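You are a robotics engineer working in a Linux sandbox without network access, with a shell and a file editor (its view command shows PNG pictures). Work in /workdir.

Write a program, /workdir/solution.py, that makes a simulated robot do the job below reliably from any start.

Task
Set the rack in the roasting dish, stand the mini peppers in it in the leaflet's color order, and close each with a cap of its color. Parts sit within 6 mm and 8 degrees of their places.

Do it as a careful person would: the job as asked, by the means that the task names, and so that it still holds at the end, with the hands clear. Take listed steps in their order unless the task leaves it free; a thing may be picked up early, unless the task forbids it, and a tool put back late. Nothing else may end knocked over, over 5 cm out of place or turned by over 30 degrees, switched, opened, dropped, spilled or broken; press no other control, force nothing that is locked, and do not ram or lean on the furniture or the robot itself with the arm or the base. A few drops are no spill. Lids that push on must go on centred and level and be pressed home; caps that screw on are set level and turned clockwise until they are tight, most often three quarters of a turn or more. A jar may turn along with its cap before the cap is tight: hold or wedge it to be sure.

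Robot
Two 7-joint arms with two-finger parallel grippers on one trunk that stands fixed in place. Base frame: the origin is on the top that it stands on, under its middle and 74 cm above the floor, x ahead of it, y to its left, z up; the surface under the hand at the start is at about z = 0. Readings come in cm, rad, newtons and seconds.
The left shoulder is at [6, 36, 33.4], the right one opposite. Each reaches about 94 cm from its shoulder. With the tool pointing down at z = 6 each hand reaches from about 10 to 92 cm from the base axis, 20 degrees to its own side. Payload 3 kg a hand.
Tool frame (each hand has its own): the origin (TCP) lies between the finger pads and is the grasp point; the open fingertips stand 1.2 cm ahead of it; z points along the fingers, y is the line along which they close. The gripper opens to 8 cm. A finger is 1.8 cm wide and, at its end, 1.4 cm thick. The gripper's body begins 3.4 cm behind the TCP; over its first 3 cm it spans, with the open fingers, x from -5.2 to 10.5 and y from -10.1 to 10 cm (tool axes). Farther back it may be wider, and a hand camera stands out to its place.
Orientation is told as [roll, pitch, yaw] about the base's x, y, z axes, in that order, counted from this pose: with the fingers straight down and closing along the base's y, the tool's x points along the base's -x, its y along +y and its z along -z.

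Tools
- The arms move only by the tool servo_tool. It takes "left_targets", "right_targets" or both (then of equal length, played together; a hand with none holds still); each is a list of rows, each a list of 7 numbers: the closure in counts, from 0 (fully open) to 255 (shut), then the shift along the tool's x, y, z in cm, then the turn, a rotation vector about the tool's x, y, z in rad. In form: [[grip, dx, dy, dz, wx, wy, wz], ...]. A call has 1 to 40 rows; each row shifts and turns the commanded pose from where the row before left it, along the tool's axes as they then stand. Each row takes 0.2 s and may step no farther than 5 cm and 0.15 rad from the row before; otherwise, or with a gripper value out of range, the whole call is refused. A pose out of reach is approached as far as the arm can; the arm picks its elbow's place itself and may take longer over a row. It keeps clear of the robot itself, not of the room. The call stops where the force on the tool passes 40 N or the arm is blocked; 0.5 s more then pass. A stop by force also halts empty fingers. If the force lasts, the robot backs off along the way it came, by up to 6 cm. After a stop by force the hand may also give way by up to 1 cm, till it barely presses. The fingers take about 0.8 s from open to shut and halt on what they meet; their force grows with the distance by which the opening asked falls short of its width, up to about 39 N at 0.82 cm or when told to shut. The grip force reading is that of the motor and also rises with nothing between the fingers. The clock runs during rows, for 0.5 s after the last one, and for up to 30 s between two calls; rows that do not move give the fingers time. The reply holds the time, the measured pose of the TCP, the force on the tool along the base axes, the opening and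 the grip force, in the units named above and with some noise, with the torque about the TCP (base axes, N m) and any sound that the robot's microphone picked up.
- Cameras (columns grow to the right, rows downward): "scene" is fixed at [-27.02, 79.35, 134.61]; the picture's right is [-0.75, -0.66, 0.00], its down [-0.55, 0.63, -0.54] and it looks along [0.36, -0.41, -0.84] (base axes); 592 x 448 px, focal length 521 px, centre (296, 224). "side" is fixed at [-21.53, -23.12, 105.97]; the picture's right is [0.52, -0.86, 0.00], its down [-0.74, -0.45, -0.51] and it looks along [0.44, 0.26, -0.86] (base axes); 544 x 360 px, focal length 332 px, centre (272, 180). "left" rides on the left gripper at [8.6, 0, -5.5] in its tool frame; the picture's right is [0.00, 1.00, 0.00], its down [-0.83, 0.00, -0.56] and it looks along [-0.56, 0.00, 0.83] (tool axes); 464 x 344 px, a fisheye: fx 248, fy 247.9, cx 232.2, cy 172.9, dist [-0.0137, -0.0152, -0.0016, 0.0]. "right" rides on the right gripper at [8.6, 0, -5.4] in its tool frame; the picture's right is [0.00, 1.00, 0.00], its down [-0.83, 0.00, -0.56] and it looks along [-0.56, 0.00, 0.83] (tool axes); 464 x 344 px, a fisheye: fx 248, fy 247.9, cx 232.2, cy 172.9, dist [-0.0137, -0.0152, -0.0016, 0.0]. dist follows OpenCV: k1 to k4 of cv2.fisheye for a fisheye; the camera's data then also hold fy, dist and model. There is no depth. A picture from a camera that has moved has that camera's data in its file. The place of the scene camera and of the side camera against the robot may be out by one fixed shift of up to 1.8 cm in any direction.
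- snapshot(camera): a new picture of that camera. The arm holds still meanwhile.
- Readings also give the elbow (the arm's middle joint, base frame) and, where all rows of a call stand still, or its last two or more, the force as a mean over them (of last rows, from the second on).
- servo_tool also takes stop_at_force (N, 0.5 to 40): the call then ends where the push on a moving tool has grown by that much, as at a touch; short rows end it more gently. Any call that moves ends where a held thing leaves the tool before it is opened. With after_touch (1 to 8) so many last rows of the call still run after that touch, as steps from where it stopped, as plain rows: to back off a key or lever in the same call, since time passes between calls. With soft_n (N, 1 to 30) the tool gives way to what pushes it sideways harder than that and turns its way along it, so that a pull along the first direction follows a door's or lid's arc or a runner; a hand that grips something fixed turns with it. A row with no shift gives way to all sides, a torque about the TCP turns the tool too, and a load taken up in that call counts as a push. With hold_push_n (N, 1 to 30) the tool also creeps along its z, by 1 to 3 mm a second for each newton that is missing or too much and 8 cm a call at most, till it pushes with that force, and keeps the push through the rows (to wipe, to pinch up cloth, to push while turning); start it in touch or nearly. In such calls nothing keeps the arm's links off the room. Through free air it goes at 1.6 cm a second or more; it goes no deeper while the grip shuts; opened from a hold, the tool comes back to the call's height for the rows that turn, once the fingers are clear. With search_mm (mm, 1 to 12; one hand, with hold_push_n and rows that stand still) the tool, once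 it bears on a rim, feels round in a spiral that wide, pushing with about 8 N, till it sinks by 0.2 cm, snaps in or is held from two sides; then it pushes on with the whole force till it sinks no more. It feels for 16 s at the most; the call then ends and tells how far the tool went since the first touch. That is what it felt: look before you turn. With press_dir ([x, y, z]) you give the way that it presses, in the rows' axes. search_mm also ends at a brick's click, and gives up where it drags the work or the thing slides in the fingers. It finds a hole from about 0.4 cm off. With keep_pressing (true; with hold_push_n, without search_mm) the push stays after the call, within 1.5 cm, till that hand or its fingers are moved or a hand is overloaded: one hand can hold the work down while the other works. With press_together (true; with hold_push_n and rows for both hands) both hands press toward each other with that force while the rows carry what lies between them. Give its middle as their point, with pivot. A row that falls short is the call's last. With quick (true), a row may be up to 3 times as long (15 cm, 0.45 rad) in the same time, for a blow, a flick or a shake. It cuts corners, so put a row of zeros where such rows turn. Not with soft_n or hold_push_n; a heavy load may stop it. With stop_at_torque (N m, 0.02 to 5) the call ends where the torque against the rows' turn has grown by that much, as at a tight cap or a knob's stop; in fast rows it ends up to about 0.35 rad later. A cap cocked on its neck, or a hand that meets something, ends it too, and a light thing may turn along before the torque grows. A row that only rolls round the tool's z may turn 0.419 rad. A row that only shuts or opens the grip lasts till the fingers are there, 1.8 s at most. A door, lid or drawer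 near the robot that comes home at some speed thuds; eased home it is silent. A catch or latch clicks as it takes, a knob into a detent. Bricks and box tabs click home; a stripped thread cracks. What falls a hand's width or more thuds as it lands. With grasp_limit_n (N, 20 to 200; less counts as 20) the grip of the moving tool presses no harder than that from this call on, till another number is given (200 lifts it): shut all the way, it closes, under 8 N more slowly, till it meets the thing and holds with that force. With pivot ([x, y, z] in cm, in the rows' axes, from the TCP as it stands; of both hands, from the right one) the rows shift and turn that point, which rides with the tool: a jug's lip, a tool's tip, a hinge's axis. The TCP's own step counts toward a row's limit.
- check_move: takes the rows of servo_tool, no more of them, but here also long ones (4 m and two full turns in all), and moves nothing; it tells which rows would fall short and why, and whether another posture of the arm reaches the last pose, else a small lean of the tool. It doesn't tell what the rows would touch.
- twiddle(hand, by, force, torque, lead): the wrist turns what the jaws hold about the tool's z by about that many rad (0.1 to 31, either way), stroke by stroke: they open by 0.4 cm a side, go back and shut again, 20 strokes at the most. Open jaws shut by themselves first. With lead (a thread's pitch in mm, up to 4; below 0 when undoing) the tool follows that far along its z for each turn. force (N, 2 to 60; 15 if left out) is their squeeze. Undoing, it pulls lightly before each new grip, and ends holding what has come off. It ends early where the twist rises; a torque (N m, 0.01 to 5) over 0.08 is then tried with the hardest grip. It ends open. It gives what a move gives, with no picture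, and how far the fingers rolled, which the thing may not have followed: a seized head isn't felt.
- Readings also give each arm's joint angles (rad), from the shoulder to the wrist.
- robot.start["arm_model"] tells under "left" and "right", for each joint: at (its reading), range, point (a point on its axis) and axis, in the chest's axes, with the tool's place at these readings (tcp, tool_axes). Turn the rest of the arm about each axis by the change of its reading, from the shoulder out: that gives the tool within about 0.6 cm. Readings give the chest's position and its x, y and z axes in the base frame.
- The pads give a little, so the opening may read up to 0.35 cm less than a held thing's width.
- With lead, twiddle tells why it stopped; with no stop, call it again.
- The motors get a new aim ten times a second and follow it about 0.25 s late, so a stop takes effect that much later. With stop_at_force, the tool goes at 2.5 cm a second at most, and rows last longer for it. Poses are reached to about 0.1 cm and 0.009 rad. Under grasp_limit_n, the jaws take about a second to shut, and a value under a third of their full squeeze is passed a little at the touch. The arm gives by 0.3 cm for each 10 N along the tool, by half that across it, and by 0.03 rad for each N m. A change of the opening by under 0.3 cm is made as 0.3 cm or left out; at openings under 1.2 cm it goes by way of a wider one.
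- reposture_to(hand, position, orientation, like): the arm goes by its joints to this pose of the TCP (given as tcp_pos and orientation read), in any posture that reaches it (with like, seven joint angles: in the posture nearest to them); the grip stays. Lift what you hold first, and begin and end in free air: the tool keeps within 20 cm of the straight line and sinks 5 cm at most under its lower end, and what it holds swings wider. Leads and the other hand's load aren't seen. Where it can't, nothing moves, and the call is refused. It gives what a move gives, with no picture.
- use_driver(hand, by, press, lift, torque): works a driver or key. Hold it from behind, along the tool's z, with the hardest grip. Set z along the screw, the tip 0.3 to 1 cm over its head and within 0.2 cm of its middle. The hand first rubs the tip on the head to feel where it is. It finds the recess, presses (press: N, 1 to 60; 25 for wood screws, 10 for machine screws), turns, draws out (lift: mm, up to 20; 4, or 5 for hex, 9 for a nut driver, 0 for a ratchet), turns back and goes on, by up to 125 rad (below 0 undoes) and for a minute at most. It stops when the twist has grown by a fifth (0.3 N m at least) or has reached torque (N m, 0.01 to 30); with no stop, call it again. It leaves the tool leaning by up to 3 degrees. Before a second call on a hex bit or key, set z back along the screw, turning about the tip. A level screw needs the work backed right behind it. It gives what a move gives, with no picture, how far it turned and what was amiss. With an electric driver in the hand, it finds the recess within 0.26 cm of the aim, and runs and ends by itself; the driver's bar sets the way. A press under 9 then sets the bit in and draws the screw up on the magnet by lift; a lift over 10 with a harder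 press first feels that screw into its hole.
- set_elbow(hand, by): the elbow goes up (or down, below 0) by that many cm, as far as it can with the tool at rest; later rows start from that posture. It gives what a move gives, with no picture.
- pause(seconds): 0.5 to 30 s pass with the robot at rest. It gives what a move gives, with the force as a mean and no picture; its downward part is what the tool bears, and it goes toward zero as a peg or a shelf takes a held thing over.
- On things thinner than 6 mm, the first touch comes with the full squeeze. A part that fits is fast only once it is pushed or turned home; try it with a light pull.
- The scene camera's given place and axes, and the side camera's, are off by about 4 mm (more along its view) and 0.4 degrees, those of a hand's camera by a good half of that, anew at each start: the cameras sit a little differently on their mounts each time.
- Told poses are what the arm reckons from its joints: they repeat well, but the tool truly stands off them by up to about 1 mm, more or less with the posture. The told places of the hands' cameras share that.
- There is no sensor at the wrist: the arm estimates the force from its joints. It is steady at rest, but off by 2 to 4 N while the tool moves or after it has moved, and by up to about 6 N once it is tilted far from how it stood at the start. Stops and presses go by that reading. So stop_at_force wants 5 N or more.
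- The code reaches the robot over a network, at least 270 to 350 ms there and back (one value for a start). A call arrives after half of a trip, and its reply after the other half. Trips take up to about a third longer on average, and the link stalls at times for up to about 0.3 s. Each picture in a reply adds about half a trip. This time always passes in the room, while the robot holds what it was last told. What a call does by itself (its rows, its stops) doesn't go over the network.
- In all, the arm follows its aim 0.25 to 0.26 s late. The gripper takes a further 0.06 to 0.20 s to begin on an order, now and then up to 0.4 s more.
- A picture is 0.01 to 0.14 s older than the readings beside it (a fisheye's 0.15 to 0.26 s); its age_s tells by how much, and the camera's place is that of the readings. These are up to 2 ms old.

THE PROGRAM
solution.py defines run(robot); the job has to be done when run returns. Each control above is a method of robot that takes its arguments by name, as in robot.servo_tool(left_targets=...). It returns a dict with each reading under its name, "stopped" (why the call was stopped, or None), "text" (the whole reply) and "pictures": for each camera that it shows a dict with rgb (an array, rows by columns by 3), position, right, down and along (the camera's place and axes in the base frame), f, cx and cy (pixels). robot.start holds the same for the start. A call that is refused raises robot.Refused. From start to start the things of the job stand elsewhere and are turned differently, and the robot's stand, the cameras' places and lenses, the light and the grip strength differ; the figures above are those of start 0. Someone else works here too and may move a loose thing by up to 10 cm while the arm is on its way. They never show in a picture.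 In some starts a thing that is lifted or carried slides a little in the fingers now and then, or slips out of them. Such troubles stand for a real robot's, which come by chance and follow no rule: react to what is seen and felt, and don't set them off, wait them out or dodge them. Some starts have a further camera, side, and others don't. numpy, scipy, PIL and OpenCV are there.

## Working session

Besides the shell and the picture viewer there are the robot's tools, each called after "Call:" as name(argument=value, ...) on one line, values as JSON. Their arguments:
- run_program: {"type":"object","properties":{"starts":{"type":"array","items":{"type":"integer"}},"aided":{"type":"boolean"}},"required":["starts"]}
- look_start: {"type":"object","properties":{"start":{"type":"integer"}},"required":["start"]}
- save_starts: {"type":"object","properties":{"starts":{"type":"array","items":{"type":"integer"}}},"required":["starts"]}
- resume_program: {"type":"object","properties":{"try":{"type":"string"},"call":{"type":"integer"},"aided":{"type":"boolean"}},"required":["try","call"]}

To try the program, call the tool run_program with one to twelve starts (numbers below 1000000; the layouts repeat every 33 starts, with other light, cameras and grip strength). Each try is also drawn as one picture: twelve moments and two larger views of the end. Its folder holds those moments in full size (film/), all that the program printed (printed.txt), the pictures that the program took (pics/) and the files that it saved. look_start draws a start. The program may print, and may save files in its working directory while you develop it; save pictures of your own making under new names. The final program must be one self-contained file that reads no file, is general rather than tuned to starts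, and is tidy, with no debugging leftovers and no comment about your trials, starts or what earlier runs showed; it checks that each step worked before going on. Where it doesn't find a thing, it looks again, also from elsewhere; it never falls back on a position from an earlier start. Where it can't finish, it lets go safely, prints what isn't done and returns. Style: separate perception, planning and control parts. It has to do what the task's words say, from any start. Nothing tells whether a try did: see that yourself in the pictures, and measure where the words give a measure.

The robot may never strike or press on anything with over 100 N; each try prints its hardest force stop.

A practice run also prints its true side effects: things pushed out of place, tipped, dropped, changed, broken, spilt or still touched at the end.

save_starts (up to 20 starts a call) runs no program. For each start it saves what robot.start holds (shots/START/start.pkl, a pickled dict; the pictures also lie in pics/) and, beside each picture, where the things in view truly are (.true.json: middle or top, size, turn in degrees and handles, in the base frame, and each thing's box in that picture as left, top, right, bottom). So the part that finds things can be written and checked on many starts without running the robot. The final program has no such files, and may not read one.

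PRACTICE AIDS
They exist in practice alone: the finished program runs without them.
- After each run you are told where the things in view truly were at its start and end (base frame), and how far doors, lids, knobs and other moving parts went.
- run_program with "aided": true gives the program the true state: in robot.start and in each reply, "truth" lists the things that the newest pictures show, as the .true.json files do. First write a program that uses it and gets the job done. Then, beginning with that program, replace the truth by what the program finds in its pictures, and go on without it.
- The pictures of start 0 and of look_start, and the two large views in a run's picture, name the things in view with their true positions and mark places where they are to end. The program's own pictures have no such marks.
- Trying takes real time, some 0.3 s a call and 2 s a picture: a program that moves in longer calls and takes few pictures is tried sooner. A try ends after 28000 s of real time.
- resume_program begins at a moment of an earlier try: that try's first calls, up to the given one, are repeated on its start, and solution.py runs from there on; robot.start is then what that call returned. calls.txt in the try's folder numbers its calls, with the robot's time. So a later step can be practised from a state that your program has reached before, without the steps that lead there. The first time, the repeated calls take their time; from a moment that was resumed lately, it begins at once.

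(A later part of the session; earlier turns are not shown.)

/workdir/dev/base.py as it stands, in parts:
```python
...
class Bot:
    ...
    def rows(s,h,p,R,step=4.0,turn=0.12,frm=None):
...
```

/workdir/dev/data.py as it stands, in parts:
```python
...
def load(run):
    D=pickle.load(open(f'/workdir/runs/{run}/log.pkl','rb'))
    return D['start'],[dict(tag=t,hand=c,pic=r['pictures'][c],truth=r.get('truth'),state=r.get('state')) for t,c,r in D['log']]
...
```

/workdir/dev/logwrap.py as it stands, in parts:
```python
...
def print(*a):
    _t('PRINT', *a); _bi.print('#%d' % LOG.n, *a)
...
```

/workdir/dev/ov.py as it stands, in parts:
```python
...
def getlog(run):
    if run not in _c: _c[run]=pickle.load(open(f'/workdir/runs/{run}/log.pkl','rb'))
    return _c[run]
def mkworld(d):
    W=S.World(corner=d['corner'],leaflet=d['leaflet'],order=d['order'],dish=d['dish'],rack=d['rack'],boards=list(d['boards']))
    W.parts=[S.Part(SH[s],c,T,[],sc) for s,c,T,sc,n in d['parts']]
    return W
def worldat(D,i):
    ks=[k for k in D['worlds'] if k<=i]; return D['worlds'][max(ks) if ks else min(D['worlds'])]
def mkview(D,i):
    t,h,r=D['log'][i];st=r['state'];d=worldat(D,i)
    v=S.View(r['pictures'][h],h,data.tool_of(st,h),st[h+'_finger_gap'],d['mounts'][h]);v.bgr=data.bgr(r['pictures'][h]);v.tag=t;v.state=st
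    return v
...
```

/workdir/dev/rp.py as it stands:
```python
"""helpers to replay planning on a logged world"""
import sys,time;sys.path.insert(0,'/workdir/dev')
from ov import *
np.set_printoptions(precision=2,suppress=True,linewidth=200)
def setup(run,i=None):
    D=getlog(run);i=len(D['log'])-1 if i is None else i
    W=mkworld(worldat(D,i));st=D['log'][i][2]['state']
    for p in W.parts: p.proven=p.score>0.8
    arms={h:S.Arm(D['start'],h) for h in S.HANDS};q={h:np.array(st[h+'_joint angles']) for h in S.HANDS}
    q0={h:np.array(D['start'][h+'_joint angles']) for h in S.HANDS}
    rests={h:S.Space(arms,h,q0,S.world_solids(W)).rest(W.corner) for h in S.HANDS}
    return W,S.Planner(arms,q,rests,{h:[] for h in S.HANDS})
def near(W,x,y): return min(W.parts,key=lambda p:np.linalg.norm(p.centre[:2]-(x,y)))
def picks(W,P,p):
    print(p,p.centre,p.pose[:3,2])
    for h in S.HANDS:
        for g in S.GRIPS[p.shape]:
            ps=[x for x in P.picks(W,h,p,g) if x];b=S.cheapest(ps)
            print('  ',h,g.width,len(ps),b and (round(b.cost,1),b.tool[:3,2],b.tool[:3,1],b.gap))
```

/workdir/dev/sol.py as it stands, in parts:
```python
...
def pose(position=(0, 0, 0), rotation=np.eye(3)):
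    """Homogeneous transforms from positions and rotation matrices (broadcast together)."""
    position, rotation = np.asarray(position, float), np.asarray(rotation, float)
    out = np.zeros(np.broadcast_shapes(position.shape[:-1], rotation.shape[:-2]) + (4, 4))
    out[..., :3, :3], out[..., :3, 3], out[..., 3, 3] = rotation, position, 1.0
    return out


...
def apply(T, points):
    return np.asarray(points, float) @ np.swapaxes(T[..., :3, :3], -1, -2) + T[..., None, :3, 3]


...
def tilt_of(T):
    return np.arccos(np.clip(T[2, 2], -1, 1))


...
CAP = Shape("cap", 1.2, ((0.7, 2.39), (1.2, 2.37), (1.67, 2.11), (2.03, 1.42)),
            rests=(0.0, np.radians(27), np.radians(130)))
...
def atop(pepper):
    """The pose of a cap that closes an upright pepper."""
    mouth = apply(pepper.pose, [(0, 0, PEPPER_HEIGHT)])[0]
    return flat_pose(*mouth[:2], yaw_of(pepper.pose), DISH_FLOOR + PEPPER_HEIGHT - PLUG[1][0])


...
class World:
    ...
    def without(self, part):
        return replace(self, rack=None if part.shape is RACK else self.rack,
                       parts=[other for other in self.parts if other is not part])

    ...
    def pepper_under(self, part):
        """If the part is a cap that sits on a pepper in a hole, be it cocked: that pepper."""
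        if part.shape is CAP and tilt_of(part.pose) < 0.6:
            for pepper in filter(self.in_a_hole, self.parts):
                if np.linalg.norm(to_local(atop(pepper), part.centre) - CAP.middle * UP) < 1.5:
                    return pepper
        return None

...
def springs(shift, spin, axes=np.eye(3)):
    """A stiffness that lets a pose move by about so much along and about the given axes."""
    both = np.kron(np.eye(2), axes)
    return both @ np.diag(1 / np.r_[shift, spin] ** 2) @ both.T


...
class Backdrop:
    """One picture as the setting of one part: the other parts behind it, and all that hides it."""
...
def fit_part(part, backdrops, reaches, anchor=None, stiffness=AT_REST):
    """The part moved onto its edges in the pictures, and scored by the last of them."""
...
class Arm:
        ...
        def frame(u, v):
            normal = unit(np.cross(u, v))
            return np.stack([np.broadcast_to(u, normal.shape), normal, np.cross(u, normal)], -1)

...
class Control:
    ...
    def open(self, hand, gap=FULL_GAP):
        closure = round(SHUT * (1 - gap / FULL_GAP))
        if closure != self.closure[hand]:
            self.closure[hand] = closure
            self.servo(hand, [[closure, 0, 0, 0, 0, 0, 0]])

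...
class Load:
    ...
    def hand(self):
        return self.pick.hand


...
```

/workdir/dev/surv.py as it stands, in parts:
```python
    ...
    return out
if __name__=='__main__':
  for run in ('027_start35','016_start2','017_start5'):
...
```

```bash
cd /workdir; cat src/30_parts.py
```

```text
# ----------------------------------------------------------------------------------------------
# Perception: peppers and caps
# ----------------------------------------------------------------------------------------------

AT_REST = springs((3.0, 3.0, 0.25), (0.12, 0.12, 0.6))
IN_A_HOLE = springs((3.0, 3.0, 0.02), (0.005, 0.005, 0.6))
ON_A_PEPPER = springs((0.3, 0.3, 0.2), (0.06, 0.06, 0.6))
NO_MATCH, FAIR_MATCH, GOOD_MATCH = 0.3, 0.68, 0.8
SIGHT_RANGE, CLOSE_RANGE, VIEWS_KEPT = 55.0, 38.0, 3
CROSS = cv2.getStructuringElement(cv2.MORPH_CROSS, (3, 3))


@lru_cache
def mesh(profile, lobes=0.0):
    ring = circle(40) * (1 + lobes * np.cos(np.arange(40) * 4 * 2 * np.pi / 40))[:, None]
    return np.vstack([ring * radius + (0, 0, height) for height, radius in profile])


def body_points(part):
    extra = [mesh(PLUG), mesh(STEM)] if part.shape is CAP else []
    return apply(part.pose, np.vstack([mesh(part.shape.profile, LOBES)] + extra))


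def pieces(world, part, eye):
    """What is seen of a part, as convex pieces from back to front: (points, colour label)."""
    label, eye = LABELS[part.colour], to_local(part.pose, eye)
    skin = apply(part.pose, mesh(part.shape.profile, LOBES))
    if part.shape is CAP:
        plug, calyx, stem = (apply(part.pose, mesh(profile)) for profile in (PLUG, CALYX, STEM))
        if eye[2] < PLUG[1][0]:
            return [(stem, UNSURE), (skin, label), (plug, DULL)]
        return [(skin, label), (calyx, GREEN if label == GREEN else DULL), (stem, UNSURE)]
    if world.rack is not None and within(world.rack, RACK_HALF, part.centre):
        skin[:, 2] = np.maximum(skin[:, 2], world.rack[2, 3] + RACK_TOP)
    if unit(eye - (0, 0, PEPPER_HEIGHT))[2] < 0.25:
        return [(skin, label)]
    return [(skin, label), (apply(part.pose, mesh(MOUTH, LOBES)), HOLLOW)]


def contour(view, points, count):
    """Evenly spaced points on the outline of a convex piece, and the ways out of it."""
    pixels = view.project(points)
    hull = cv2.convexHull(pixels.astype(np.float32), returnPoints=False)[:, 0]
    hull = np.r_[hull, hull[0]]
    run = np.r_[0, np.cumsum(np.linalg.norm(np.diff(pixels[hull], axis=0), axis=1))]
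    spots = np.stack([np.interp((np.arange(count) + 0.5) * run[-1] / count, run, column)
                      for column in points[hull].T], -1)
    along = np.diff(points[hull], axis=0)[np.searchsorted(run, (np.arange(count) + 0.5) * run[-1] / count) - 1]
    normals = unit(np.cross(along, spots - view.eye))
    return spots, normals * np.sign(dot(normals, spots - points.mean(0)))[:, None]


class Backdrop:
    """One picture as the setting of one part: the other parts behind it, and all that hides it."""

    def __init__(self, world, view, part, others):
        self.world, self.view = world, view
        self.behind, self.hidden = np.full(view.blind.shape, DULL, np.uint8), view.blind | view.carried
        sight, distance = unit(part.centre - view.eye), np.linalg.norm(part.centre - view.eye)
        for other in sorted(others, key=lambda other: -np.linalg.norm(other.centre - view.eye)):
            offset = other.centre - view.eye
            if dot(unit(offset), sight) < np.cos(min(12 / np.linalg.norm(offset), 1.0)):
                continue
            for points, label in pieces(world, other, view.eye):
                if np.linalg.norm(offset) < distance:
                    view.fill(self.hidden, points, 1)
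                else:
                    view.fill(self.behind, points, label)

    def visible_share(self, part):
        offset = part.centre - self.view.eye
        if np.linalg.norm(offset) > SIGHT_RANGE or self.view.screened(part.centre):
            return 0.0
        return 1 - lookup(self.hidden, self.view.project(body_points(part)), outside=1).mean()

    def labels(self, drawn):
        image = self.behind.copy()
        for points, label in drawn:
            self.view.fill(image, points, label)
        return image

    def edges(self, part, reach):
        drawn = pieces(self.world, part, self.view.eye)
        image = self.labels(drawn)
        outlines = [contour(self.view, points, int(8 * np.ptp(points, axis=0).max()))
                    for points, label in drawn if label != UNSURE]
        points, normals = (np.vstack(column) for column in zip(*outlines))
        pixels = self.view.project(points)
        across = 2.0 * unit(self.view.project(points + 0.1 * normals) - pixels)
        inside, outside = lookup(image, pixels - across), lookup(image, pixels + across)
        keep = (inside != outside) & (np.maximum(inside, outside) != UNSURE)
        keep &= lookup(self.hidden, pixels - across, 1) + lookup(self.hidden, pixels + across, 1) == 0
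        if keep.sum() < 6:
            return None
        points, normals, inside, outside = points[keep], normals[keep], inside[keep], outside[keep]
        on_top = to_local(part.pose, points)[:, 2] > PEPPER_HEIGHT - 0.1
        on_rim = on_top & (drawn[-1][1] == HOLLOW) & (inside != HOLLOW)

        def contrast(spots):
            fall = np.zeros((UNSURE,) + spots.shape[:2])
            for label in {*inside, *outside} - {DULL, HOLLOW}:
                fall[label] = falls(self.view.colours[label], spots) / 3
            signal = fall[inside, np.arange(len(spots))] - fall[outside, np.arange(len(spots))]
            darkening = falls(self.view.maps["bright"], spots) / 2
            signal[on_rim] = np.maximum(signal, darkening)[on_rim]
            if reach < 0.7:
                signal[inside == HOLLOW] = -darkening[inside == HOLLOW]
            return signal

        return find_edges(self.view, points, normals, reach, contrast)

    def match(self, part):
        """The overlap of the part's skin with its colour in the picture, from 0 to 1."""
        label, drawn = LABELS[part.colour], pieces(self.world, part, self.view.eye)
        own, near, rim = (np.zeros_like(self.hidden) for _ in range(3))
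        for points, _ in drawn:
            self.view.fill(own, points, 1)
            self.view.fill(near, points + 0.4 * (points - points.mean(0)), 1)
        if drawn[-1][1] == HOLLOW:
            self.view.fill(rim, apply(part.pose, mesh(PEPPER.profile[-1:], LOBES)), 1)
        image = self.labels(drawn)
        crisp = cv2.morphologyEx(image, cv2.MORPH_GRADIENT, CROSS) == 0
        spots = np.nonzero(near & ~self.hidden & (own | (self.behind == DULL)) & (image != UNSURE) & crisp)
        skin, hollow, on_rim = image[spots] == label, image[spots] == HOLLOW, (rim[spots] > 0) & (image[spots] == label)
        colour, bright = self.view.colours[label][spots], self.view.maps["bright"][spots]
        seen, stray = ramp(colour, 0.15, 0.6), ramp(colour, 0.4, 0.9) * (1 - 0.5 * own[spots])
        doubt = ramp(seen[skin].sum() / (skin.sum() + 1), 0.05, 0.25)
        if hollow.sum() > 10 and on_rim.sum() > 10:
            shade = np.median(bright[hollow])
            seen[on_rim] = np.maximum(seen, 0.85 * ramp(bright - shade, 0.3, 0.6))[on_rim]
            stray[hollow] *= ramp(bright[hollow] - np.median(bright[on_rim]), -0.45, -0.15)
            doubt *= 0.6 + 0.4 * ramp(np.median(bright[on_rim]) - shade, 0.0, 0.25)
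        stem = self.view.colours[GREEN][(image == UNSURE) & (own > self.hidden)]
        if len(stem) > 20:
            doubt *= 0.6 + 0.4 * ramp(stem.mean(), 0.0, 0.08)
        return doubt * seen[skin].sum() / (skin.sum() + stray[~skin].sum() + 1)

    def tint(self, part):
        """Above 0 for an orange skin and below for a red one, told by its least glaring pixels."""
        skin = np.zeros_like(self.hidden)
        for points, label in pieces(self.world, part, self.view.eye):
            self.view.fill(skin, points, label == WARM)
        u, v = self.view.chroma[:, skin > self.hidden]
        if len(u) < 50:
            return 0.0
        pure = u + v >= np.percentile(u + v, 70)
        return np.clip(np.mean(v[pure] - 0.6 * (u[pure] - 0.6)) - 0.08, -0.1, 0.1) * min(len(u), 1500)


def rest_levels(world, part, spot):
    """The heights at which the part's lowest point may rest near that spot."""
    ring = spot + 1.5 * circle(8)
    levels = np.zeros(len(ring))
    for half, board in world.boards:
        levels[within(board, half, ring)] = BOARD_TOP
    if world.dish is not None:
        levels[within(world.dish, DISH_HALF, ring)] = DISH_FLOOR
    levels = set(levels)
    if world.rack is not None and within(world.rack, RACK_HALF, spot):
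        levels.add(world.rack[2, 3] + RACK_TOP)
    for other in world.parts:
        if part.shape is CAP and other.shape is PEPPER and np.linalg.norm(other.centre[:2] - spot[:2]) < 2.6:
            levels.add(other.pose[2, 3] + PEPPER_HEIGHT - PLUG[1][0])
    return np.array(sorted(levels))


def settled(world, part, T):
    """The pose, drawn toward a height and a tilt at which the part rests if it is near them."""
    def attraction(misses, width):
        miss = misses[np.argmin(np.abs(misses))]
        return miss / (1 + (miss / width) ** 4)

    lowest = min(body_points(replace(part, pose=T))[::2], key=itemgetter(2))
    drop = attraction(rest_levels(world, part, lowest) - lowest[2], 0.9)
    tip = attraction(np.array(part.shape.rests) - tilt_of(T), 0.15)
    return nudged(T, np.r_[0, 0, drop, tip * unit(np.cross(UP, T[:3, 2]))])


def cocked_if_off(pepper, T):
    """The pose of a cap on a pepper. Off its seat, its plug rides on the rim and tips it back."""
    miss = apply(T, [CAP.middle * UP])[0] - apply(atop(pepper), [CAP.middle * UP])[0]
    if np.linalg.norm(miss * (1, 1, 2)) < 0.42:
        return T
    miss[2], axis = 0.1, unit(UP - 0.28 * unit(miss * (1, 1, 0)))
    return axis_pose(atop(pepper)[:3, 3] + miss + CAP.middle * (UP - axis), axis)


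def fit_part(part, backdrops, reaches, anchor=None, stiffness=AT_REST):
    """The part moved onto its edges in the pictures, and scored by the last of them."""
    def gather(T, reach):
        found = [backdrop.edges(replace(part, pose=T), reach) for backdrop in backdrops]
        return [edges for edges in found if edges is not None]

    def standing(T):
        return flat_pose(*T[:2, 3], yaw_of(T), DISH_FLOOR)

    def closing(T):
        return pose(atop(pepper)[:3, 3], turn(UP, yaw_of(T)))

    world = backdrops[0].world
    pepper = None if anchor else world.pepper_under(part)
    if pepper:
        anchor, stiffness = closing, ON_A_PEPPER
    elif anchor is None and world.in_a_hole(part):
        anchor, stiffness = standing, IN_A_HOLE
    T = fit_pose(part.pose, gather, anchor or partial(settled, world, part), stiffness, reaches)
    fitted = replace(part, pose=cocked_if_off(pepper, T) if pepper else T,
                     views=[backdrop.view for backdrop in backdrops])
    fitted.score = backdrops[-1].match(fitted)
    return fitted


def corroborate(world, part, others, earlier):
    """Sharpen a part found in one picture by the earlier ones that agree. Also gives its merit."""
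    chosen = [Backdrop(world, part.views[-1], part, others)]
    single = part.score
    for view in sorted(earlier, key=lambda view: np.linalg.norm(view.eye - part.centre)):
        backdrop = Backdrop(world, view, part, others)
        if (len(chosen) == VIEWS_KEPT or any(np.linalg.norm(view.eye - b.view.eye) < 3.0 for b in chosen)
                or backdrop.visible_share(part) < 0.6 or backdrop.match(part) < NO_MATCH):
            continue
        joint = fit_part(part, [backdrop] + chosen, (0.8, 0.5, 0.4, 0.3))
        if joint.score > single - 0.05 and backdrop.match(joint) > FAIR_MATCH:
            part, chosen = joint, [backdrop] + chosen
            part.proven |= min(joint.score, backdrop.match(joint)) > GOOD_MATCH
    return part, sum(backdrop.match(part) - 0.5 for backdrop in chosen)


def guesses(world, view, pixel, colour):
    """Every way in which a pepper or a cap could rest with its middle at that pixel, and its odds."""
    ways = [(PEPPER, 0, 1, 0.0), (PEPPER, 1, 8, -0.01), (PEPPER, 2, 1, -0.06), (CAP, 0, 1, 0.0), (CAP, 2, 5, -0.06)]
    for shape, rest, count, odds in ways:
        for heading in circle(count):
            tilt = shape.rests[rest]
            part = Part(shape, colour, axis_pose((0, 0, 0), np.sin(tilt) * heading + np.cos(tilt) * UP))
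            above = part.centre[2] - body_points(part)[:, 2].min()
            levels = {level for z in (above, above + 5) for level in rest_levels(world, part, view.meet(pixel, z))}
            for level in levels:
                shift = view.meet(pixel, level + above) - part.centre
                yield replace(part, pose=pose(shift) @ part.pose), odds


def identify(world, view, pixel, colour, others, earlier):
    """The part that best explains a patch of colour, or None."""
    tried = [(part, odds) for part, odds in guesses(world, view, pixel, colour)]
    backdrop = Backdrop(world, view, tried[0][0], others)
    if backdrop.visible_share(tried[0][0]) < 0.5:
        return None
    tried = [(fit_part(part, [backdrop], (1.2, 0.8, 0.5)), odds) for part, odds in tried]
    finalists = []
    for part, odds in sorted(tried, key=lambda entry: -entry[0].credit - entry[1])[:4]:
        part = fit_part(part, [backdrop], (0.5, 0.4, 0.3))
        if part.score > FAIR_MATCH - 0.1:
            part, merit = corroborate(world, part, others, earlier)
            finalists.append((part, merit + odds + part.credit - part.score))
    part = max(finalists, key=itemgetter(1), default=(None,))[0]
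    if part is None or part.score < FAIR_MATCH:
        return None
    part.add_tint(backdrop.tint(part))
    return part


def mark(view, mask, world, parts):
    """Paint the parts, a little enlarged, into a mask of the picture."""
    for part in parts:
        for points, _ in pieces(world, part, view.eye) if view.faces(part.centre) else ():
            view.fill(mask, points + 0.12 * (points - points.mean(0)), 1)
    return mask


def patches(world, view, parts):
    """The middles and colours of the patches that none of the parts explains, the biggest first."""
    taken, found = mark(view, view.blind | view.carried, world, parts), []
    for colour, strength in zip(("red", "yellow", "green"), view.colours):
        mask = ((strength > 0.5) & (taken == 0)).astype(np.uint8)
        filled = np.zeros_like(mask)
        for outline in cv2.findContours(cv2.morphologyEx(mask, cv2.MORPH_CLOSE, np.ones((3, 3))),
                                        cv2.RETR_EXTERNAL, cv2.CHAIN_APPROX_SIMPLE)[0]:
            hull = cv2.convexHull(outline)
            span = np.linalg.norm(view.meet(outline[0, 0], 3.0) - view.eye) / view.focal[0]
            cv2.drawContours(filled, [hull if cv2.contourArea(hull) * span ** 2 < 36 else outline], -1, 1, cv2.FILLED)
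        depth = cv2.GaussianBlur(cv2.distanceTransform(np.pad(filled, 1), cv2.DIST_L2, 5)[1:-1, 1:-1], (0, 0), 2)
        while depth.max() > 4:
            row, column = np.unravel_index(np.argmax(depth), depth.shape)
            radius, pixel = float(depth[row, column]), np.array([column, row], float)
            spot = view.meet(pixel, 3.0)
            size = radius * np.linalg.norm(spot - view.eye) / view.focal[0]
            disc = cv2.circle(np.zeros_like(mask), (int(column), int(row)), int(1.6 * radius), 1, cv2.FILLED) > 0
            depth[disc] = 0
            if size > 1.1 and np.sum(disc & (mask > 0)) > 0.7 * radius ** 2 and spot[0] < world.corner[0] + 3:
                found.append((size, pixel, colour))
    return [entry[1:] for entry in sorted(found, key=lambda entry: -entry[0])]


def review(world, view, part, earlier):
    """Hold a known part against a new picture, and sharpen its pose. Gives whether it is still there."""
    others = world.without(part).parts
    backdrop = Backdrop(world, view, part, others)
    distance = np.linalg.norm(view.eye - part.centre)
    if (backdrop.visible_share(part) < 0.7 or world.is_capped(part)
            or (world.pepper_under(part) and distance > CLOSE_RANGE)):
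        return True
    seen_closer = any(1.5 * np.linalg.norm(old.eye - part.centre) < distance for old in part.views[-1:])
    fresh = fit_part(part, [backdrop], (0.8, 0.5, 0.4, 0.3))
    if fresh.score < NO_MATCH:
        return False
    matches = fresh.score >= max(FAIR_MATCH, min(part.score, 0.85) - 0.12)
    rival = None
    if (not matches or fresh.oddness > 0.5) and not (seen_closer or world.in_a_hole(part) or world.pepper_under(part)):
        rival = identify(world, view, view.project(fresh.centre), part.colour, others, [*earlier, *part.views])
    if rival and rival.credit > fresh.credit + 0.1 and rival.score > GOOD_MATCH:
        part.become(rival)
    elif matches:
        if not (seen_closer and len(part.views) > 1):
            part.become(corroborate(world, fresh, others, part.views)[0])
        part.add_tint(backdrop.tint(fresh))
    else:
        part.score += (0.2 if seen_closer else 0.5) * (fresh.score - part.score)
    return part.score > FAIR_MATCH - 0.08


def cap_on(world, view, pepper):
    """The cap that the picture shows in place of a pepper's open mouth, or None."""
    caps = [Part(CAP, colour, atop(pepper), tint=pepper.tint) for colour in COLOURS
            if colour == pepper.colour or LABELS[colour] != LABELS[pepper.colour] and colour != "orange"]
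    backdrop = Backdrop(world, view, caps[0], world.parts)
    if np.linalg.norm(pepper.centre - view.eye) > CLOSE_RANGE or backdrop.visible_share(caps[0]) < 0.9:
        return None
    cap = fit_part(max(caps, key=backdrop.match), [backdrop], (0.8, 0.5, 0.4, 0.3))
    return cap if cap.score > 0.9 else None


def check_caps(world, views):
    """Fit each cap that sits on a pepper anew, to all the pictures at once."""
    for cap in filter(world.pepper_under, world.parts):
        backdrops = [Backdrop(world, view, cap, world.without(cap).parts) for view in views]
        seen = fit_part(replace(cap, pose=atop(world.pepper_under(cap))), backdrops, (0.8, 0.5, 0.4, 0.3))
        cap.pose, cap.views = seen.pose, seen.views


def update_parts(world, view, earlier, dish_confirmed=True):
    """Bring the known parts in line with a new picture: confirm, move, drop and add them."""
    for pepper in [part for part in world.parts if world.in_a_hole(part) and not world.is_capped(part)]:
        cap = cap_on(world, view, pepper)
        world.parts += [cap] if cap else []
    for part in sorted(world.parts, key=lambda part: np.linalg.norm(part.centre - view.eye)):
        if review(world, view, part, earlier):
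            continue
        if world.in_dish(part) and not dish_confirmed:
            world.doubts.add("dish")
            return
        world.parts.remove(part)
        earlier = [*earlier, *part.views]
    for pixel, colour in patches(world, view, world.parts):
        part = identify(world, view, pixel, colour, world.parts, earlier)
        rivals = [other for other in world.parts if part and overlap(part, other)]
        if part and all(part.score > rival.score and not world.is_capped(rival) for rival in rivals):
            world.parts = [other for other in world.parts if other not in rivals] + [part]


def overlap(part, other):
    return np.linalg.norm(part.centre - other.centre) < (3.8 if part.shape is other.shape is PEPPER else 2.3)
```

```bash
cd /workdir; cat dev/caps.py; cat dev/cock2.py; ls runs | tr '\n' ' '
```

```text
"""caps.py RUN...: what happened to the caps on peppers"""
from rp import *
import re
for run in sys.argv[1:]:
    D=getlog(run);print('==',run);ev=[]
    for l in open(f'/workdir/runs/{run}/trace.txt'):
        m=re.match(r'#(\d+) t\d+ c\d+ (square|pinch|release \w+ cap|take \w+ cap|PRINT)(.*)',l)
        if m and not (m[2].startswith('take') and float(re.search(r'c\[[^,]*,[^,]*, ([^\]]*)\]',l)[1])<5): ev.append((int(m[1]),1,(m[2]+m[3].split('|')[0]).replace(', ',',')[:125]))
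    last={}
    for i,(t,h,r) in enumerate(D['log']):
        tr=r.get('truth') or []
        for x in tr:
            if 'cap' in x['name'] and 5.5<x['centre'][2]<9.5:
                peps=[p for p in tr if 'mini' in p['name'] and np.linalg.norm(np.subtract(p['centre'],x['centre'])[:2])<2.5]
                key=(round(x['centre'][0]/8+.1),round(x['centre'][1]/8+.1));val=(tuple(x['centre']),x['tilt'])
                if last.get(key)!=val: last[key]=val;ev.append((int(t[1:]),0,f"     TRUE {x['name'][:6]} {x['centre']} tilt {x['tilt']} pep {peps and (peps[0]['centre'][:2],peps[0]['tilt'])}"))
    for e in sorted(ev): print(e[0],e[2])
cocked_if_off = lambda pepper, T: pose(0.5 * (T[:3, 3] + atop(pepper)[:3, 3]), turn(UP, yaw_of(T)))
def _inspect(self):
    for slant in (0.3, 0.7, 1.0):
        for heading in (-1.3, -0.6, 0.0, 0.6, 1.3):
            hand = self.aim(self.world.dish[:3, 3] + 5 * UP, 25, slant=slant, heading=heading)
            hand and self.picture(hand)
    for side in (-8, 8):
        for slant in (0.7, 1.0):
            for heading in (-0.7, 0.7):
                hand = self.aim(apply(self.world.dish, [(side, 0, 6)])[0], 20, slant=slant, heading=heading)
                hand and self.picture(hand)
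    self.approved = True
Job.inspect = _inspect
003_start6 004_start6 005_start6 006_start6 007_start17 007_start4 008_start0 008_start1 008_start12 008_start19 008_start23 008_start28 008_start31 008_start9 009_start0 010_start0 011_start0 012_start0 013_start0 013_start1 014_start17 014_start28 014_start4 014_start6 015_start17 015_start19 015_start28 015_start4 016_start10 016_start17 016_start2 016_start3 016_start5 016_start7 016_start8 016_start9 017_start11 017_start12 017_start13 017_start5 017_start7 017_start8 018_start14 018_start15 018_start16 018_start18 018_start20 018_start21 018_start22 018_start23 019_start24 019_start25 019_start26 019_start27 019_start29 019_start30 019_start31 019_start32 020_start27 020_start3 020_start32 021_start27 021_start3 021_start32 022_start3 022_start32 023_start34 023_start41 023_start47 024_start36 024_start45 024_start60 025_start70 025_start73 025_start76 025_start82 025_start83 025_start85 025_start86 025_start93 025_start94 025_start97 026_start116 026_start149 026_start83 027_start35 027_start39 028_start200 028_start201 028_start202 028_start203 028_start204 028_start205 028_start206 028_start207 028_start208 028_start209 028_start210 
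```

```bash
cd /workdir/dev; cat > insp.py <<'EOF'
"""the final inspections of runs"""
from rp import *
import re,glob,pickle
from dataclasses import replace
def inspections(run):
    D=getlog(run);L=D['log'];out=[]
    for i in range(2,len(L)):
        if i in D['worlds'] and i-1 not in D['worlds'] and i-2 not in D['worlds'] and i>30:
            vs=[mkview(D,k) for k in (i-2,i-1,i)]
            W=mkworld(worldat(D,i))
            if sum(W.pepper_under(p) is not None for p in W.parts)==8: out.append((i,W,vs,L[i][2].get('truth')))
    return out
def misses(W,vs):
    out=[]
    for cap in filter(W.pepper_under,W.parts):
        pep=W.pepper_under(cap)
        b=[S.Backdrop(W,v,cap,W.without(cap).parts) for v in vs]
        seen=S.fit_part(replace(cap,pose=S.atop(pep)),b,(0.8,0.5,0.4,0.3))
        out.append((cap,seen.centre-S.apply(S.atop(pep),[S.CAP.middle*S.UP])[0],np.degrees(S.tilt_of(seen.pose))))
    return out
if __name__=='__main__':
    S.cocked_if_off=lambda p,T:T
    for run in sys.argv[1:]:
        for i,W,vs,T in inspections(run.replace('runs/','')):
            m=misses(W,vs);M=np.array([x[1] for x in m])
            print(run,i,[v.hand[0] for v in vs],'mean',M.mean(0),'norms',np.linalg.norm(M*(1,1,2),axis=1),'rel',np.linalg.norm((M-np.median(M,0))*(1,1,2),axis=1).max().round(2))
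EOF
OMP_NUM_THREADS=1 python3 insp.py $(cd ../runs; ls -d 028* 026* 025*)
```

```text
025_start85 82 ['l', 'l', 'l'] mean [-0.07  0.11  0.05] norms [0.13 0.41 0.32 0.26 0.27 0.31 0.12 0.2 ] rel 0.29
025_start97 79 ['l', 'l', 'l'] mean [0.13 0.01 0.06] norms [0.2  0.24 0.17 0.27 0.23 0.19 0.05 0.23] rel 0.15
028_start204 75 ['r', 'l', 'l'] mean [-0.04  0.06  0.01] norms [0.13 0.28 0.19 0.13 0.07 0.19 0.17 0.14] rel 0.25
028_start206 73 ['r', 'l', 'l'] mean [-0.08  0.04  0.02] norms [0.18 0.18 0.17 0.16 0.17 0.18 0.12 0.2 ] rel 0.22
028_start209 70 ['r', 'l', 'l'] mean [-0.14  0.05  0.11] norms [0.31 0.43 0.24 0.12 0.48 0.23 0.36 0.24] rel 0.27
028_start209 76 ['r', 'l', 'l'] mean [-0.07  0.08  0.08] norms [0.29 0.2  0.17 0.44 0.23 0.31 0.18 0.3 ] rel 0.29
028_start209 80 ['r', 'l', 'l'] mean [-0.09  0.05  0.1 ] norms [0.37 0.26 0.14 0.44 0.22 0.31 0.22 0.33] rel 0.27
028_start209 87 ['r', 'l', 'l'] mean [-0.09  0.04  0.09] norms [0.29 0.22 0.14 0.42 0.16 0.34 0.23 0.34] rel 0.26
028_start210 74 ['r', 'l', 'l'] mean [-0.04  0.1   0.14] norms [0.49 0.51 0.48 0.42 0.42 0.23 0.16 0.21] rel 0.37
028_start210 85 ['r', 'l', 'l'] mean [-0.01  0.11  0.14] norms [0.47 0.46 0.45 0.42 0.27 0.18 0.23 0.48] rel 0.38
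028_start210 90 ['r', 'l', 'l'] mean [0.02 0.11 0.13] norms [0.5  0.48 0.4  0.39 0.28 0.18 0.25 0.45] rel 0.38
028_start210 97 ['r', 'l', 'l'] mean [0.05 0.1  0.14] norms [0.51 0.44 0.41 0.28 0.16 0.23 0.46 0.32] rel 0.34
```

```bash
cd /workdir/dev; cat > insp.py <<'EOF'
"""the final inspections of runs"""
from rp import *
import re,glob,pickle
from dataclasses import replace
def inspections(run):
    D=getlog(run);L=D['log'];out=[]
    for i in range(30,len(L)):
        if i in D['worlds'] and i-1 not in D['worlds']:
            ks=[i-1,i] if i-2 in D['worlds'] else [i-2,i-1,i]
            vs=[mkview(D,k) for k in ks]
            W=mkworld(worldat(D,i))
            if sum(W.pepper_under(p) is not None for p in W.parts)==8 and vs[0].frame[2,2]>-0.8: out.append((i,W,vs,L[i][2].get('truth')))
    return out
def true_of(cap,T):
    c=[t for t in T or [] if 'cap' in t['name'] and np.linalg.norm(np.subtract(t['centre'],cap.centre)[:2])<2]
    return c[0]['tilt'] if c else -1
def misses(W,vs):
    out=[]
    for cap in filter(W.pepper_under,W.parts):
        pep=W.pepper_under(cap)
        b=[S.Backdrop(W,v,cap,W.without(cap).parts) for v in vs]
        seen=S.fit_part(replace(cap,pose=S.atop(pep)),b,(0.8,0.5,0.4,0.3))
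        out.append((cap,seen.centre-S.apply(S.atop(pep),[S.CAP.middle*S.UP])[0],np.degrees(S.tilt_of(seen.pose))))
    return out
if __name__=='__main__':
    A=[(run,*x) for run in sys.argv[1:] for x in inspections(run.replace('runs/',''))]
    pickle.dump(A,open('/tmp/insp.pkl','wb'))
    S.cocked_if_off=lambda p,T:T
    for run,i,W,vs,T in A:
            m=misses(W,vs);M=np.array([x[1] for x in m]);tt=np.array([true_of(x[0],T) for x in m]);N=np.linalg.norm(M*(1,1,2),axis=1)
            print(run[:3],run[9:],i,''.join(v.hand[0] for v in vs),[round(float(np.degrees(np.arccos(-v.frame[2,2])))) for v in vs],'mean',M.mean(0),'ok max %.2f'%N[tt<5].max(),'COCKED',[(M[k].round(2).tolist(),round(m[k][2])) for k in np.nonzero(tt>5)[0]])
EOF
OMP_NUM_THREADS=1 python3 insp.py $(cd ../runs; ls -d 028* 027* 026* 025* 024* 023*)
```

```text
024 36 96 ll [51, 25] mean [0.05 0.04 0.07] ok max 0.36 COCKED []
024 45 98 rll [51, 66, 25] mean [0.08 0.01 0.03] ok max 0.34 COCKED []
024 60 95 ll [65, 25] mean [-0.07  0.    0.01] ok max 0.26 COCKED []
025 70 89 ll [66, 26] mean [ 0.1   0.04 -0.05] ok max 0.33 COCKED []
025 73 86 ll [66, 25] mean [0.01 0.03 0.03] ok max 0.32 COCKED []
025 76 71 ll [66, 25] mean [ 0.01 -0.02  0.07] ok max 0.30 COCKED []
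025 82 79 ll [66, 11] mean [-0.01 -0.06  0.08] ok max 0.36 COCKED []
025 85 82 lll [66, 51, 25] mean [-0.07  0.11  0.05] ok max 0.41 COCKED []
025 86 86 ll [65, 11] mean [-0.07  0.12  0.05] ok max 0.36 COCKED []
025 93 72 ll [66, 25] mean [0.01 0.05 0.04] ok max 0.31 COCKED []
025 94 84 ll [65, 11] mean [-0.01  0.03  0.05] ok max 0.26 COCKED []
025 97 79 lll [51, 66, 25] mean [0.13 0.01 0.06] ok max 0.27 COCKED []
026 116 84 ll [66, 25] mean [-0.14 -0.03  0.07] ok max 0.34 COCKED []
026 149 84 ll [66, 25] mean [-0.04 -0.05  0.05] ok max 0.52 COCKED []
026 149 89 ll [66, 25] mean [-0.03 -0.04  0.05] ok max 0.44 COCKED []
026 149 92 ll [66, 26] mean [-0.03 -0.05  0.06] ok max 0.44 COCKED []
026 149 95 ll [66, 25] mean [-0.04 -0.04  0.04] ok max 0.41 COCKED []
026 83 90 ll [66, 25] mean [0.01 0.   0.03] ok max 0.35 COCKED []
027 39 88 ll [66, 25] mean [-0.01  0.01  0.05] ok max 0.42 COCKED []
028 200 89 ll [80, 25] mean [-0.12  0.04 -0.01] ok max 0.30 COCKED []
028 201 75 ll [66, 26] mean [0.07 0.08 0.04] ok max 0.34 COCKED []
028 202 103 ll [65, 25] mean [-0.05 -0.01 -0.02] ok max 0.26 COCKED []
028 203 69 ll [65, 11] mean [0.03 0.01 0.02] ok max 0.29 COCKED []
028 204 75 rll [51, 66, 25] mean [-0.04  0.06  0.01] ok max 0.28 COCKED []
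028 205 80 ll [65, 25] mean [0.02 0.03 0.05] ok max 0.37 COCKED []
028 206 73 rll [51, 66, 25] mean [-0.08  0.04  0.02] ok max 0.20 COCKED []
028 207 81 ll [66, 26] mean [ 0.11 -0.01 -0.01] ok max 0.28 COCKED []
028 208 76 ll [66, 25] mean [-0.06  0.07  0.05] ok max 0.31 COCKED []
028 209 70 rll [51, 65, 25] mean [-0.14  0.05  0.11] ok max 0.48 COCKED []
028 209 76 rll [51, 66, 25] mean [-0.07  0.08  0.08] ok max 0.44 COCKED []
028 209 80 rll [51, 66, 25] mean [-0.09  0.05  0.1 ] ok max 0.44 COCKED []
028 209 87 rll [51, 65, 25] mean [-0.09  0.04  0.09] ok max 0.42 COCKED []
028 210 74 rll [51, 66, 25] mean [-0.04  0.1   0.14] ok max 0.51 COCKED []
028 210 85 rll [51, 65, 25] mean [-0.01  0.11  0.14] ok max 0.48 COCKED []
028 210 90 rll [51, 65, 26] mean [0.02 0.11 0.13] ok max 0.50 COCKED []
028 210 97 rll [51, 65, 26] mean [0.05 0.1  0.14] ok max 0.51 COCKED []
```

```bash
cd /workdir/dev; cat > q.py <<'EOF'
from insp import *
A=pickle.load(open('/tmp/insp.pkl','rb'))
for run in ('022_start3','022_start32'):
    D=getlog(run);L=D['log'];i0=max(D['worlds']);W=mkworld(worldat(D,i0))
    vs=[mkview(D,k) for k in range(i0+1,len(L))]
    sl=[round(float(np.degrees(np.arccos(-v.frame[2,2])))) for v in vs]
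    print(run,sl,[v.hand[0] for v in vs],[round(float(np.linalg.norm(v.eye-W.dish[:3,3]))) for v in vs])
    T=max((L[k][2].get('truth') or [] for k in range(i0,len(L))),key=len)
    print([true_of(c,T) for c in W.parts if W.pepper_under(c)])
    top=[v for v,s in zip(vs,sl) if s<30];low=[v for v,s in zip(vs,sl) if s>58 and np.linalg.norm(v.eye-W.dish[:3,3])>26]
    for k,v in enumerate(low): A.append((run,k,W,[v,top[k%len(top)]],T))
pickle.dump(A,open('/tmp/insp2.pkl','wb'))
EOF
OMP_NUM_THREADS=1 python3 q.py; cat cock.py; sed -n '/def lookouts/,/^    def [a-z]/p' ../src/50_plan.py
```

```text
022_start3 [] [] []
[0, 0, -1, 0, 0, 9, 0, 0]
022_start32 [] [] []
[0, 0, 0, 0, 0, 0, -1, 0]
_aim0 = World.aim
_cock = {}
def _aim(self, shape, hole):
    T = _aim0(self, shape, hole)
    if shape is CAP and hole not in _cock:
        a = hole * 2.4
        T = pose((0.4 + 0.05 * hole) * np.array([np.cos(a), np.sin(a), 0])) @ T
    return T
World.aim = _aim
_put0 = Job.put
def _put(self, goals):
    low = self.control.lower
    def lower(hand, goal, touch):
        if self.load is None or self.load.part.shape is not CAP or goal[2, 3] < 5.5 or _hole(self, goal) in _cock: return low(hand, goal, touch)
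        low(hand, raised(goal, 0.35), touch)
        _cock[_hole(self, goal)] = 1
        return 0.0
    self.control.lower = lower
    try: return _put0(self, goals)
    finally: del self.control.lower
Job.put = _put

def _hole(job, goal):
    return int(np.argmin(np.linalg.norm(to_local(job.world.rack, goal[:3, 3])[:2] - HOLES, axis=1)))
    def lookouts(self, target, distance, spheres, slant=0.0, heading=None, away_from=None, count=4):
        """Postures, best first, whose camera sees the target from about that distance.

        slant is the angle of the line of sight from the vertical; heading, if given, is the way
        that the camera faces; away_from is a point that the camera should keep well off.
        """
        headings = np.arange(16) * np.pi / 8 if heading is None else heading + np.array([0, -0.2, 0.2])
        options = grid(headings, slant + np.array([0, -0.25, 0.25]), (1.0, 1.25, 1.6))
        facing = turn(UP, options[:, 0])
        sight = facing @ turn((0, 1, 0), -options[:, 1]) @ -UP
        pitch = np.radians(34 - 8) - options[:, 1]
        tools = pose(rotation=facing @ turn((0, 1, 0), pitch) @ TOOL_DOWN)
        eyes = np.asarray(target) - sight * distance * options[:, 2:]
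        tools[:, :3, 3] = eyes - tools[:, :3, :3] @ CAMERA_MOUNT[:3, 3]
        cost = 4.0 * np.abs(options[:, 1] - slant) + 4.0 * (options[:, 2] - 1)
        if heading is not None:
            cost += 3.0 * np.abs(options[:, 0] - heading)
        if away_from is not None:
            cost += 12.0 * np.maximum(dot(-sight, unit(np.asarray(away_from) - target)) - 0.75, 0)
        free = np.flatnonzero(self.hand_room(tools, spheres) > PATH_MARGIN + 1.0)
        index, q, strain = self.stances(tools[free], rolls=24)
        total = cost[free[index]] + strain + travel(q, self.q)
        return distinct(q[np.argsort(total)], count)


def distinct(postures, count):
    """The first few postures that differ clearly from each other."""
    chosen = []
    while len(postures) and len(chosen) < count:
        chosen.append(postures[0])
        postures = postures[travel(postures, postures[0]) > 0.5]
    return chosen
```

```bash
cd /workdir/dev; sed -i "s/('022_start3','022_start32')/('023_start34','023_start41','023_start47')/" q.py; OMP_NUM_THREADS=1 python3 q.py
```

```text
023_start34 [25, 25, 26, 26, 26, 34, 34, 34, 48, 48, 65, 51, 65, 65, 51, 34, 34, 51, 65, 34, 48, 66, 65] ['l', 'l', 'l', 'l', 'l', 'l', 'l', 'l', 'l', 'l', 'l', 'l', 'l', 'l', 'l', 'l', 'l', 'l', 'l', 'l', 'l', 'l', 'l'] [30, 30, 30, 30, 30, 30, 30, 30, 29, 29, 43, 29, 28, 28, 29, 29, 25, 29, 25, 25, 29, 22, 28]
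[10, 11, 9, 10, 0, -1, 0, 0]
023_start41 [26, 25, 25, 25, 25, 34, 34, 34, 48, 48, 66, 51, 65, 66, 51, 34, 34, 51, 80, 34, 48, 65, 66] ['l', 'l', 'l', 'l', 'l', 'l', 'l', 'l', 'l', 'l', 'l', 'r', 'l', 'l', 'l', 'l', 'l', 'l', 'l', 'l', 'l', 'l', 'l'] [30, 30, 30, 30, 30, 29, 29, 29, 29, 29, 43, 29, 28, 28, 29, 28, 25, 29, 19, 25, 28, 21, 27]
[0, 11, -1, 9, 0, 0, 9, 0]
023_start47 [26, 26, 26, 25, 26, 34, 34, 34, 48, 48, 66, 51, 66, 66, 51, 34, 34, 52, 80, 34, 48, 66, 65] ['l', 'l', 'l', 'l', 'l', 'l', 'l', 'l', 'l', 'l', 'l', 'r', 'l', 'l', 'l', 'l', 'l', 'l', 'l', 'l', 'l', 'l', 'l'] [30, 30, 30, 30, 30, 30, 30, 30, 29, 29, 43, 29, 28, 28, 29, 29, 25, 29, 19, 25, 29, 21, 28]
[13, 10, 10, -1, 10, 0, 0, 9]
```

```bash
cd /workdir/dev; cat > q.py <<'EOF'
from insp import *
from multiprocessing import Pool
A=pickle.load(open('/tmp/insp2.pkl','rb'))
S.cocked_if_off=lambda p,T:T
KS={'now':S.ON_A_PEPPER,'loose':S.springs((0.5,0.5,0.5),(0.2,0.2,0.6))}
def one(a):
    run,i,W,vs,T=a;rows=[]
    for cap in filter(W.pepper_under,W.parts):
        pep=W.pepper_under(cap);b=[S.Backdrop(W,v,cap,W.without(cap).parts) for v in vs];f=[]
        for k in KS.values():
            S.ON_A_PEPPER=k
            seen=S.fit_part(replace(cap,pose=S.atop(pep)),b,(0.8,0.5,0.4,0.3))
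            f.append(np.r_[seen.centre-S.apply(S.atop(pep),[S.CAP.middle*S.UP])[0],seen.pose[:2,2]])
        rows.append((true_of(cap,T),f))
    return run,i,np.array([r[0] for r in rows]),np.array([r[1] for r in rows])
with Pool(2) as p: R=p.map(one,A)
pickle.dump(R,open('/tmp/feat.pkl','wb'))
EOF
OMP_NUM_THREADS=1 python3 q.py; cat > q2.py <<'EOF'
import pickle,numpy as np
np.set_printoptions(precision=2,suppress=True,linewidth=200)
R=pickle.load(open('/tmp/feat.pkl','rb'))
for k,name in enumerate(('now','loose')):
    t=np.concatenate([r[2] for r in R]);F=np.concatenate([r[3][:,k] for r in R])
    zrel=np.concatenate([r[3][:,k,2]-np.percentile(r[3][:,k,2],30) for r in R])
    lat=np.linalg.norm(F[:,:2],axis=1);tilt=np.linalg.norm(F[:,3:],axis=1)
    fs={'norm':np.linalg.norm(F[:,:3]*(1,1,2),axis=1),'lat':lat,'z':F[:,2],'zrel':zrel,'tilt':tilt,
        'comb':np.linalg.norm(F[:,:2]-2*F[:,3:],axis=1),'comb3':np.linalg.norm(F[:,:2]-4*F[:,3:],axis=1),'combz':np.linalg.norm(F[:,:2]-2*F[:,3:],axis=1)+2*F[:,2],'combzrel':np.linalg.norm(F[:,:2]-2*F[:,3:],axis=1)+2*zrel}
    print(name,(t==0).sum(),(t>5).sum())
    for n,f in fs.items(): print('  ',n,'ok 50/95/99/max',np.percentile(f[t==0],(50,95,99,100)),'cocked min/5/25/50',np.percentile(f[t>5],(0,5,25,50)))
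EOF
python3 q2.py
```

```text
Traceback (most recent call last):
  File "/workdir/dev/q2.py", line 5, in <module>
    t=np.concatenate([r[2] for r in R]);F=np.concatenate([r[3][:,k] for r in R])
                                                          ~~~~^^^^^
IndexError: too many indices for array: array is 1-dimensional, but 2 were indexed
```

```bash
cd /workdir/dev; sed -i "s/^S.cocked_if_off=.*/S.cocked_if_off=lambda p,T:T\nfor a in A:\n    for p in a[2].parts: p.shape=SH[p.shape.name]/" q.py; OMP_NUM_THREADS=1 python3 q.py; python3 q2.py
```

```text
Traceback (most recent call last):
  File "/workdir/dev/q2.py", line 5, in <module>
    t=np.concatenate([r[2] for r in R]);F=np.concatenate([r[3][:,k] for r in R])
                                                          ~~~~^^^^^
IndexError: too many indices for array: array is 1-dimensional, but 2 were indexed
```

```bash
cd /workdir/dev; head -8 q.py; python3 - <<'EOF'
import pickle
R=pickle.load(open('/tmp/feat.pkl','rb'))
print([(r[0][:3],len(r[2])) for r in R])
EOF
```

```text
from insp import *
from multiprocessing import Pool
A=pickle.load(open('/tmp/insp2.pkl','rb'))
S.cocked_if_off=lambda p,T:T
for a in A:
    for p in a[2].parts: p.shape=SH[p.shape.name]
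KS={'now':S.ON_A_PEPPER,'loose':S.springs((0.5,0.5,0.5),(0.2,0.2,0.6))}
def one(a):
[('024', 0), ('024', 0), ('024', 0), ('025', 0), ('025', 0), ('025', 0), ('025', 0), ('025', 0), ('025', 0), ('025', 0), ('025', 0), ('025', 0), ('026', 0), ('026', 0), ('026', 0), ('026', 0), ('026', 0), ('026', 0), ('027', 0), ('028', 0), ('028', 0), ('028', 0), ('028', 0), ('028', 0), ('028', 0), ('028', 0), ('028', 0), ('028', 0), ('028', 0), ('028', 0), ('028', 0), ('028', 0), ('028', 0), ('028', 0), ('028', 0), ('028', 0), ('023', 0), ('023', 0), ('023', 0), ('023', 0), ('023', 0), ('023', 0), ('023', 0), ('023', 0), ('023', 0), ('023', 0), ('023', 0), ('023', 0)]
```

```bash
cd /workdir/dev; sed -i "s/run,i,W,vs,T=a;rows/run,i,W,vs,T=A[a];rows/; s/p.map(one,A)/p.map(one,range(len(A)))/" q.py; OMP_NUM_THREADS=1 python3 q.py; python3 q2.py
```

```text
now 288 48
   norm ok 50/95/99/max [0.21 0.44 0.49 0.52] cocked min/5/25/50 [0.26 0.37 0.54 0.62]
   lat ok 50/95/99/max [0.14 0.28 0.36 0.39] cocked min/5/25/50 [0.05 0.18 0.31 0.42]
   z ok 50/95/99/max [0.05 0.18 0.21 0.24] cocked min/5/25/50 [-0.02  0.09  0.18  0.23]
   zrel ok 50/95/99/max [0.01 0.14 0.17 0.19] cocked min/5/25/50 [-0.06  0.02  0.11  0.2 ]
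   tilt ok 50/95/99/max [0.02 0.04 0.05 0.06] cocked min/5/25/50 [0.   0.01 0.02 0.02]
   comb ok 50/95/99/max [0.14 0.27 0.31 0.32] cocked min/5/25/50 [0.1  0.22 0.34 0.45]
   comb3 ok 50/95/99/max [0.14 0.27 0.35 0.39] cocked min/5/25/50 [0.15 0.25 0.37 0.45]
   combz ok 50/95/99/max [0.24 0.56 0.65 0.69] cocked min/5/25/50 [0.2  0.53 0.75 0.87]
   combzrel ok 50/95/99/max [0.18 0.45 0.53 0.65] cocked min/5/25/50 [0.12 0.44 0.58 0.77]
loose 288 48
   norm ok 50/95/99/max [0.23 0.59 0.73 0.86] cocked min/5/25/50 [0.62 0.72 0.81 0.91]
   lat ok 50/95/99/max [0.15 0.31 0.44 0.49] cocked min/5/25/50 [0.21 0.23 0.36 0.45]
   z ok 50/95/99/max [0.05 0.25 0.36 0.43] cocked min/5/25/50 [0.06 0.28 0.35 0.41]
   zrel ok 50/95/99/max [0.02 0.21 0.3  0.31] cocked min/5/25/50 [0.06 0.15 0.29 0.33]
   tilt ok 50/95/99/max [0.05 0.13 0.15 0.18] cocked min/5/25/50 [0.04 0.06 0.1  0.12]
   comb ok 50/95/99/max [0.18 0.32 0.39 0.42] cocked min/5/25/50 [0.44 0.45 0.59 0.67]
   comb3 ok 50/95/99/max [0.23 0.51 0.59 0.77] cocked min/5/25/50 [0.33 0.42 0.82 0.92]
   combz ok 50/95/99/max [0.27 0.73 0.88 1.07] cocked min/5/25/50 [0.96 1.04 1.33 1.49]
   combzrel ok 50/95/99/max [0.22 0.59 0.8  0.85] cocked min/5/25/50 [0.7  0.95 1.18 1.34]
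```

```bash
cd /workdir/dev; cat > q2.py <<'EOF'
import pickle,numpy as np
np.set_printoptions(precision=2,suppress=True,linewidth=200)
R=pickle.load(open('/tmp/feat.pkl','rb'))
k=1
t=np.concatenate([r[2] for r in R]);F=np.concatenate([r[3][:,k] for r in R])
out=[]
for a in (1,1.5,2,2.5,3):
  for b in (0,0.3,0.6,1.0,1.5):
    f=np.linalg.norm(F[:,:2]-a*F[:,3:],axis=1)+b*F[:,2]
    o,c=f[t==0],f[t>5]
    out.append(((c.mean()-o.mean())/(c.std()+o.std()),a,b,np.percentile(o,(50,95,99,100)),np.percentile(c,(0,5,25,50))))
for o in sorted(out,key=lambda o:-o[0])[:10]: print(round(o[0],2),*o[1:])
EOF
python3 q2.py
```

```text
2.64 2.5 1.0 [0.25 0.49 0.64 0.7 ] [0.69 0.77 1.01 1.17]
2.64 2 0.6 [0.21 0.39 0.49 0.52] [0.61 0.63 0.79 0.95]
2.62 2 1.0 [0.23 0.47 0.6  0.65] [0.71 0.75 0.99 1.11]
2.61 2.5 0.6 [0.23 0.4  0.53 0.56] [0.59 0.66 0.86 1.01]
2.61 3 1.0 [0.27 0.5  0.68 0.75] [0.68 0.79 1.08 1.23]
2.58 1.5 0.6 [0.2  0.4  0.46 0.51] [0.56 0.62 0.77 0.88]
2.56 3 1.5 [0.3  0.61 0.79 0.96] [0.81 0.93 1.25 1.42]
2.55 2.5 1.5 [0.27 0.59 0.75 0.91] [0.82 0.91 1.22 1.36]
2.53 1.5 1.0 [0.22 0.51 0.56 0.62] [0.68 0.75 0.91 1.04]
2.52 3 0.6 [0.25 0.43 0.57 0.6 ] [0.57 0.68 0.94 1.06]
```

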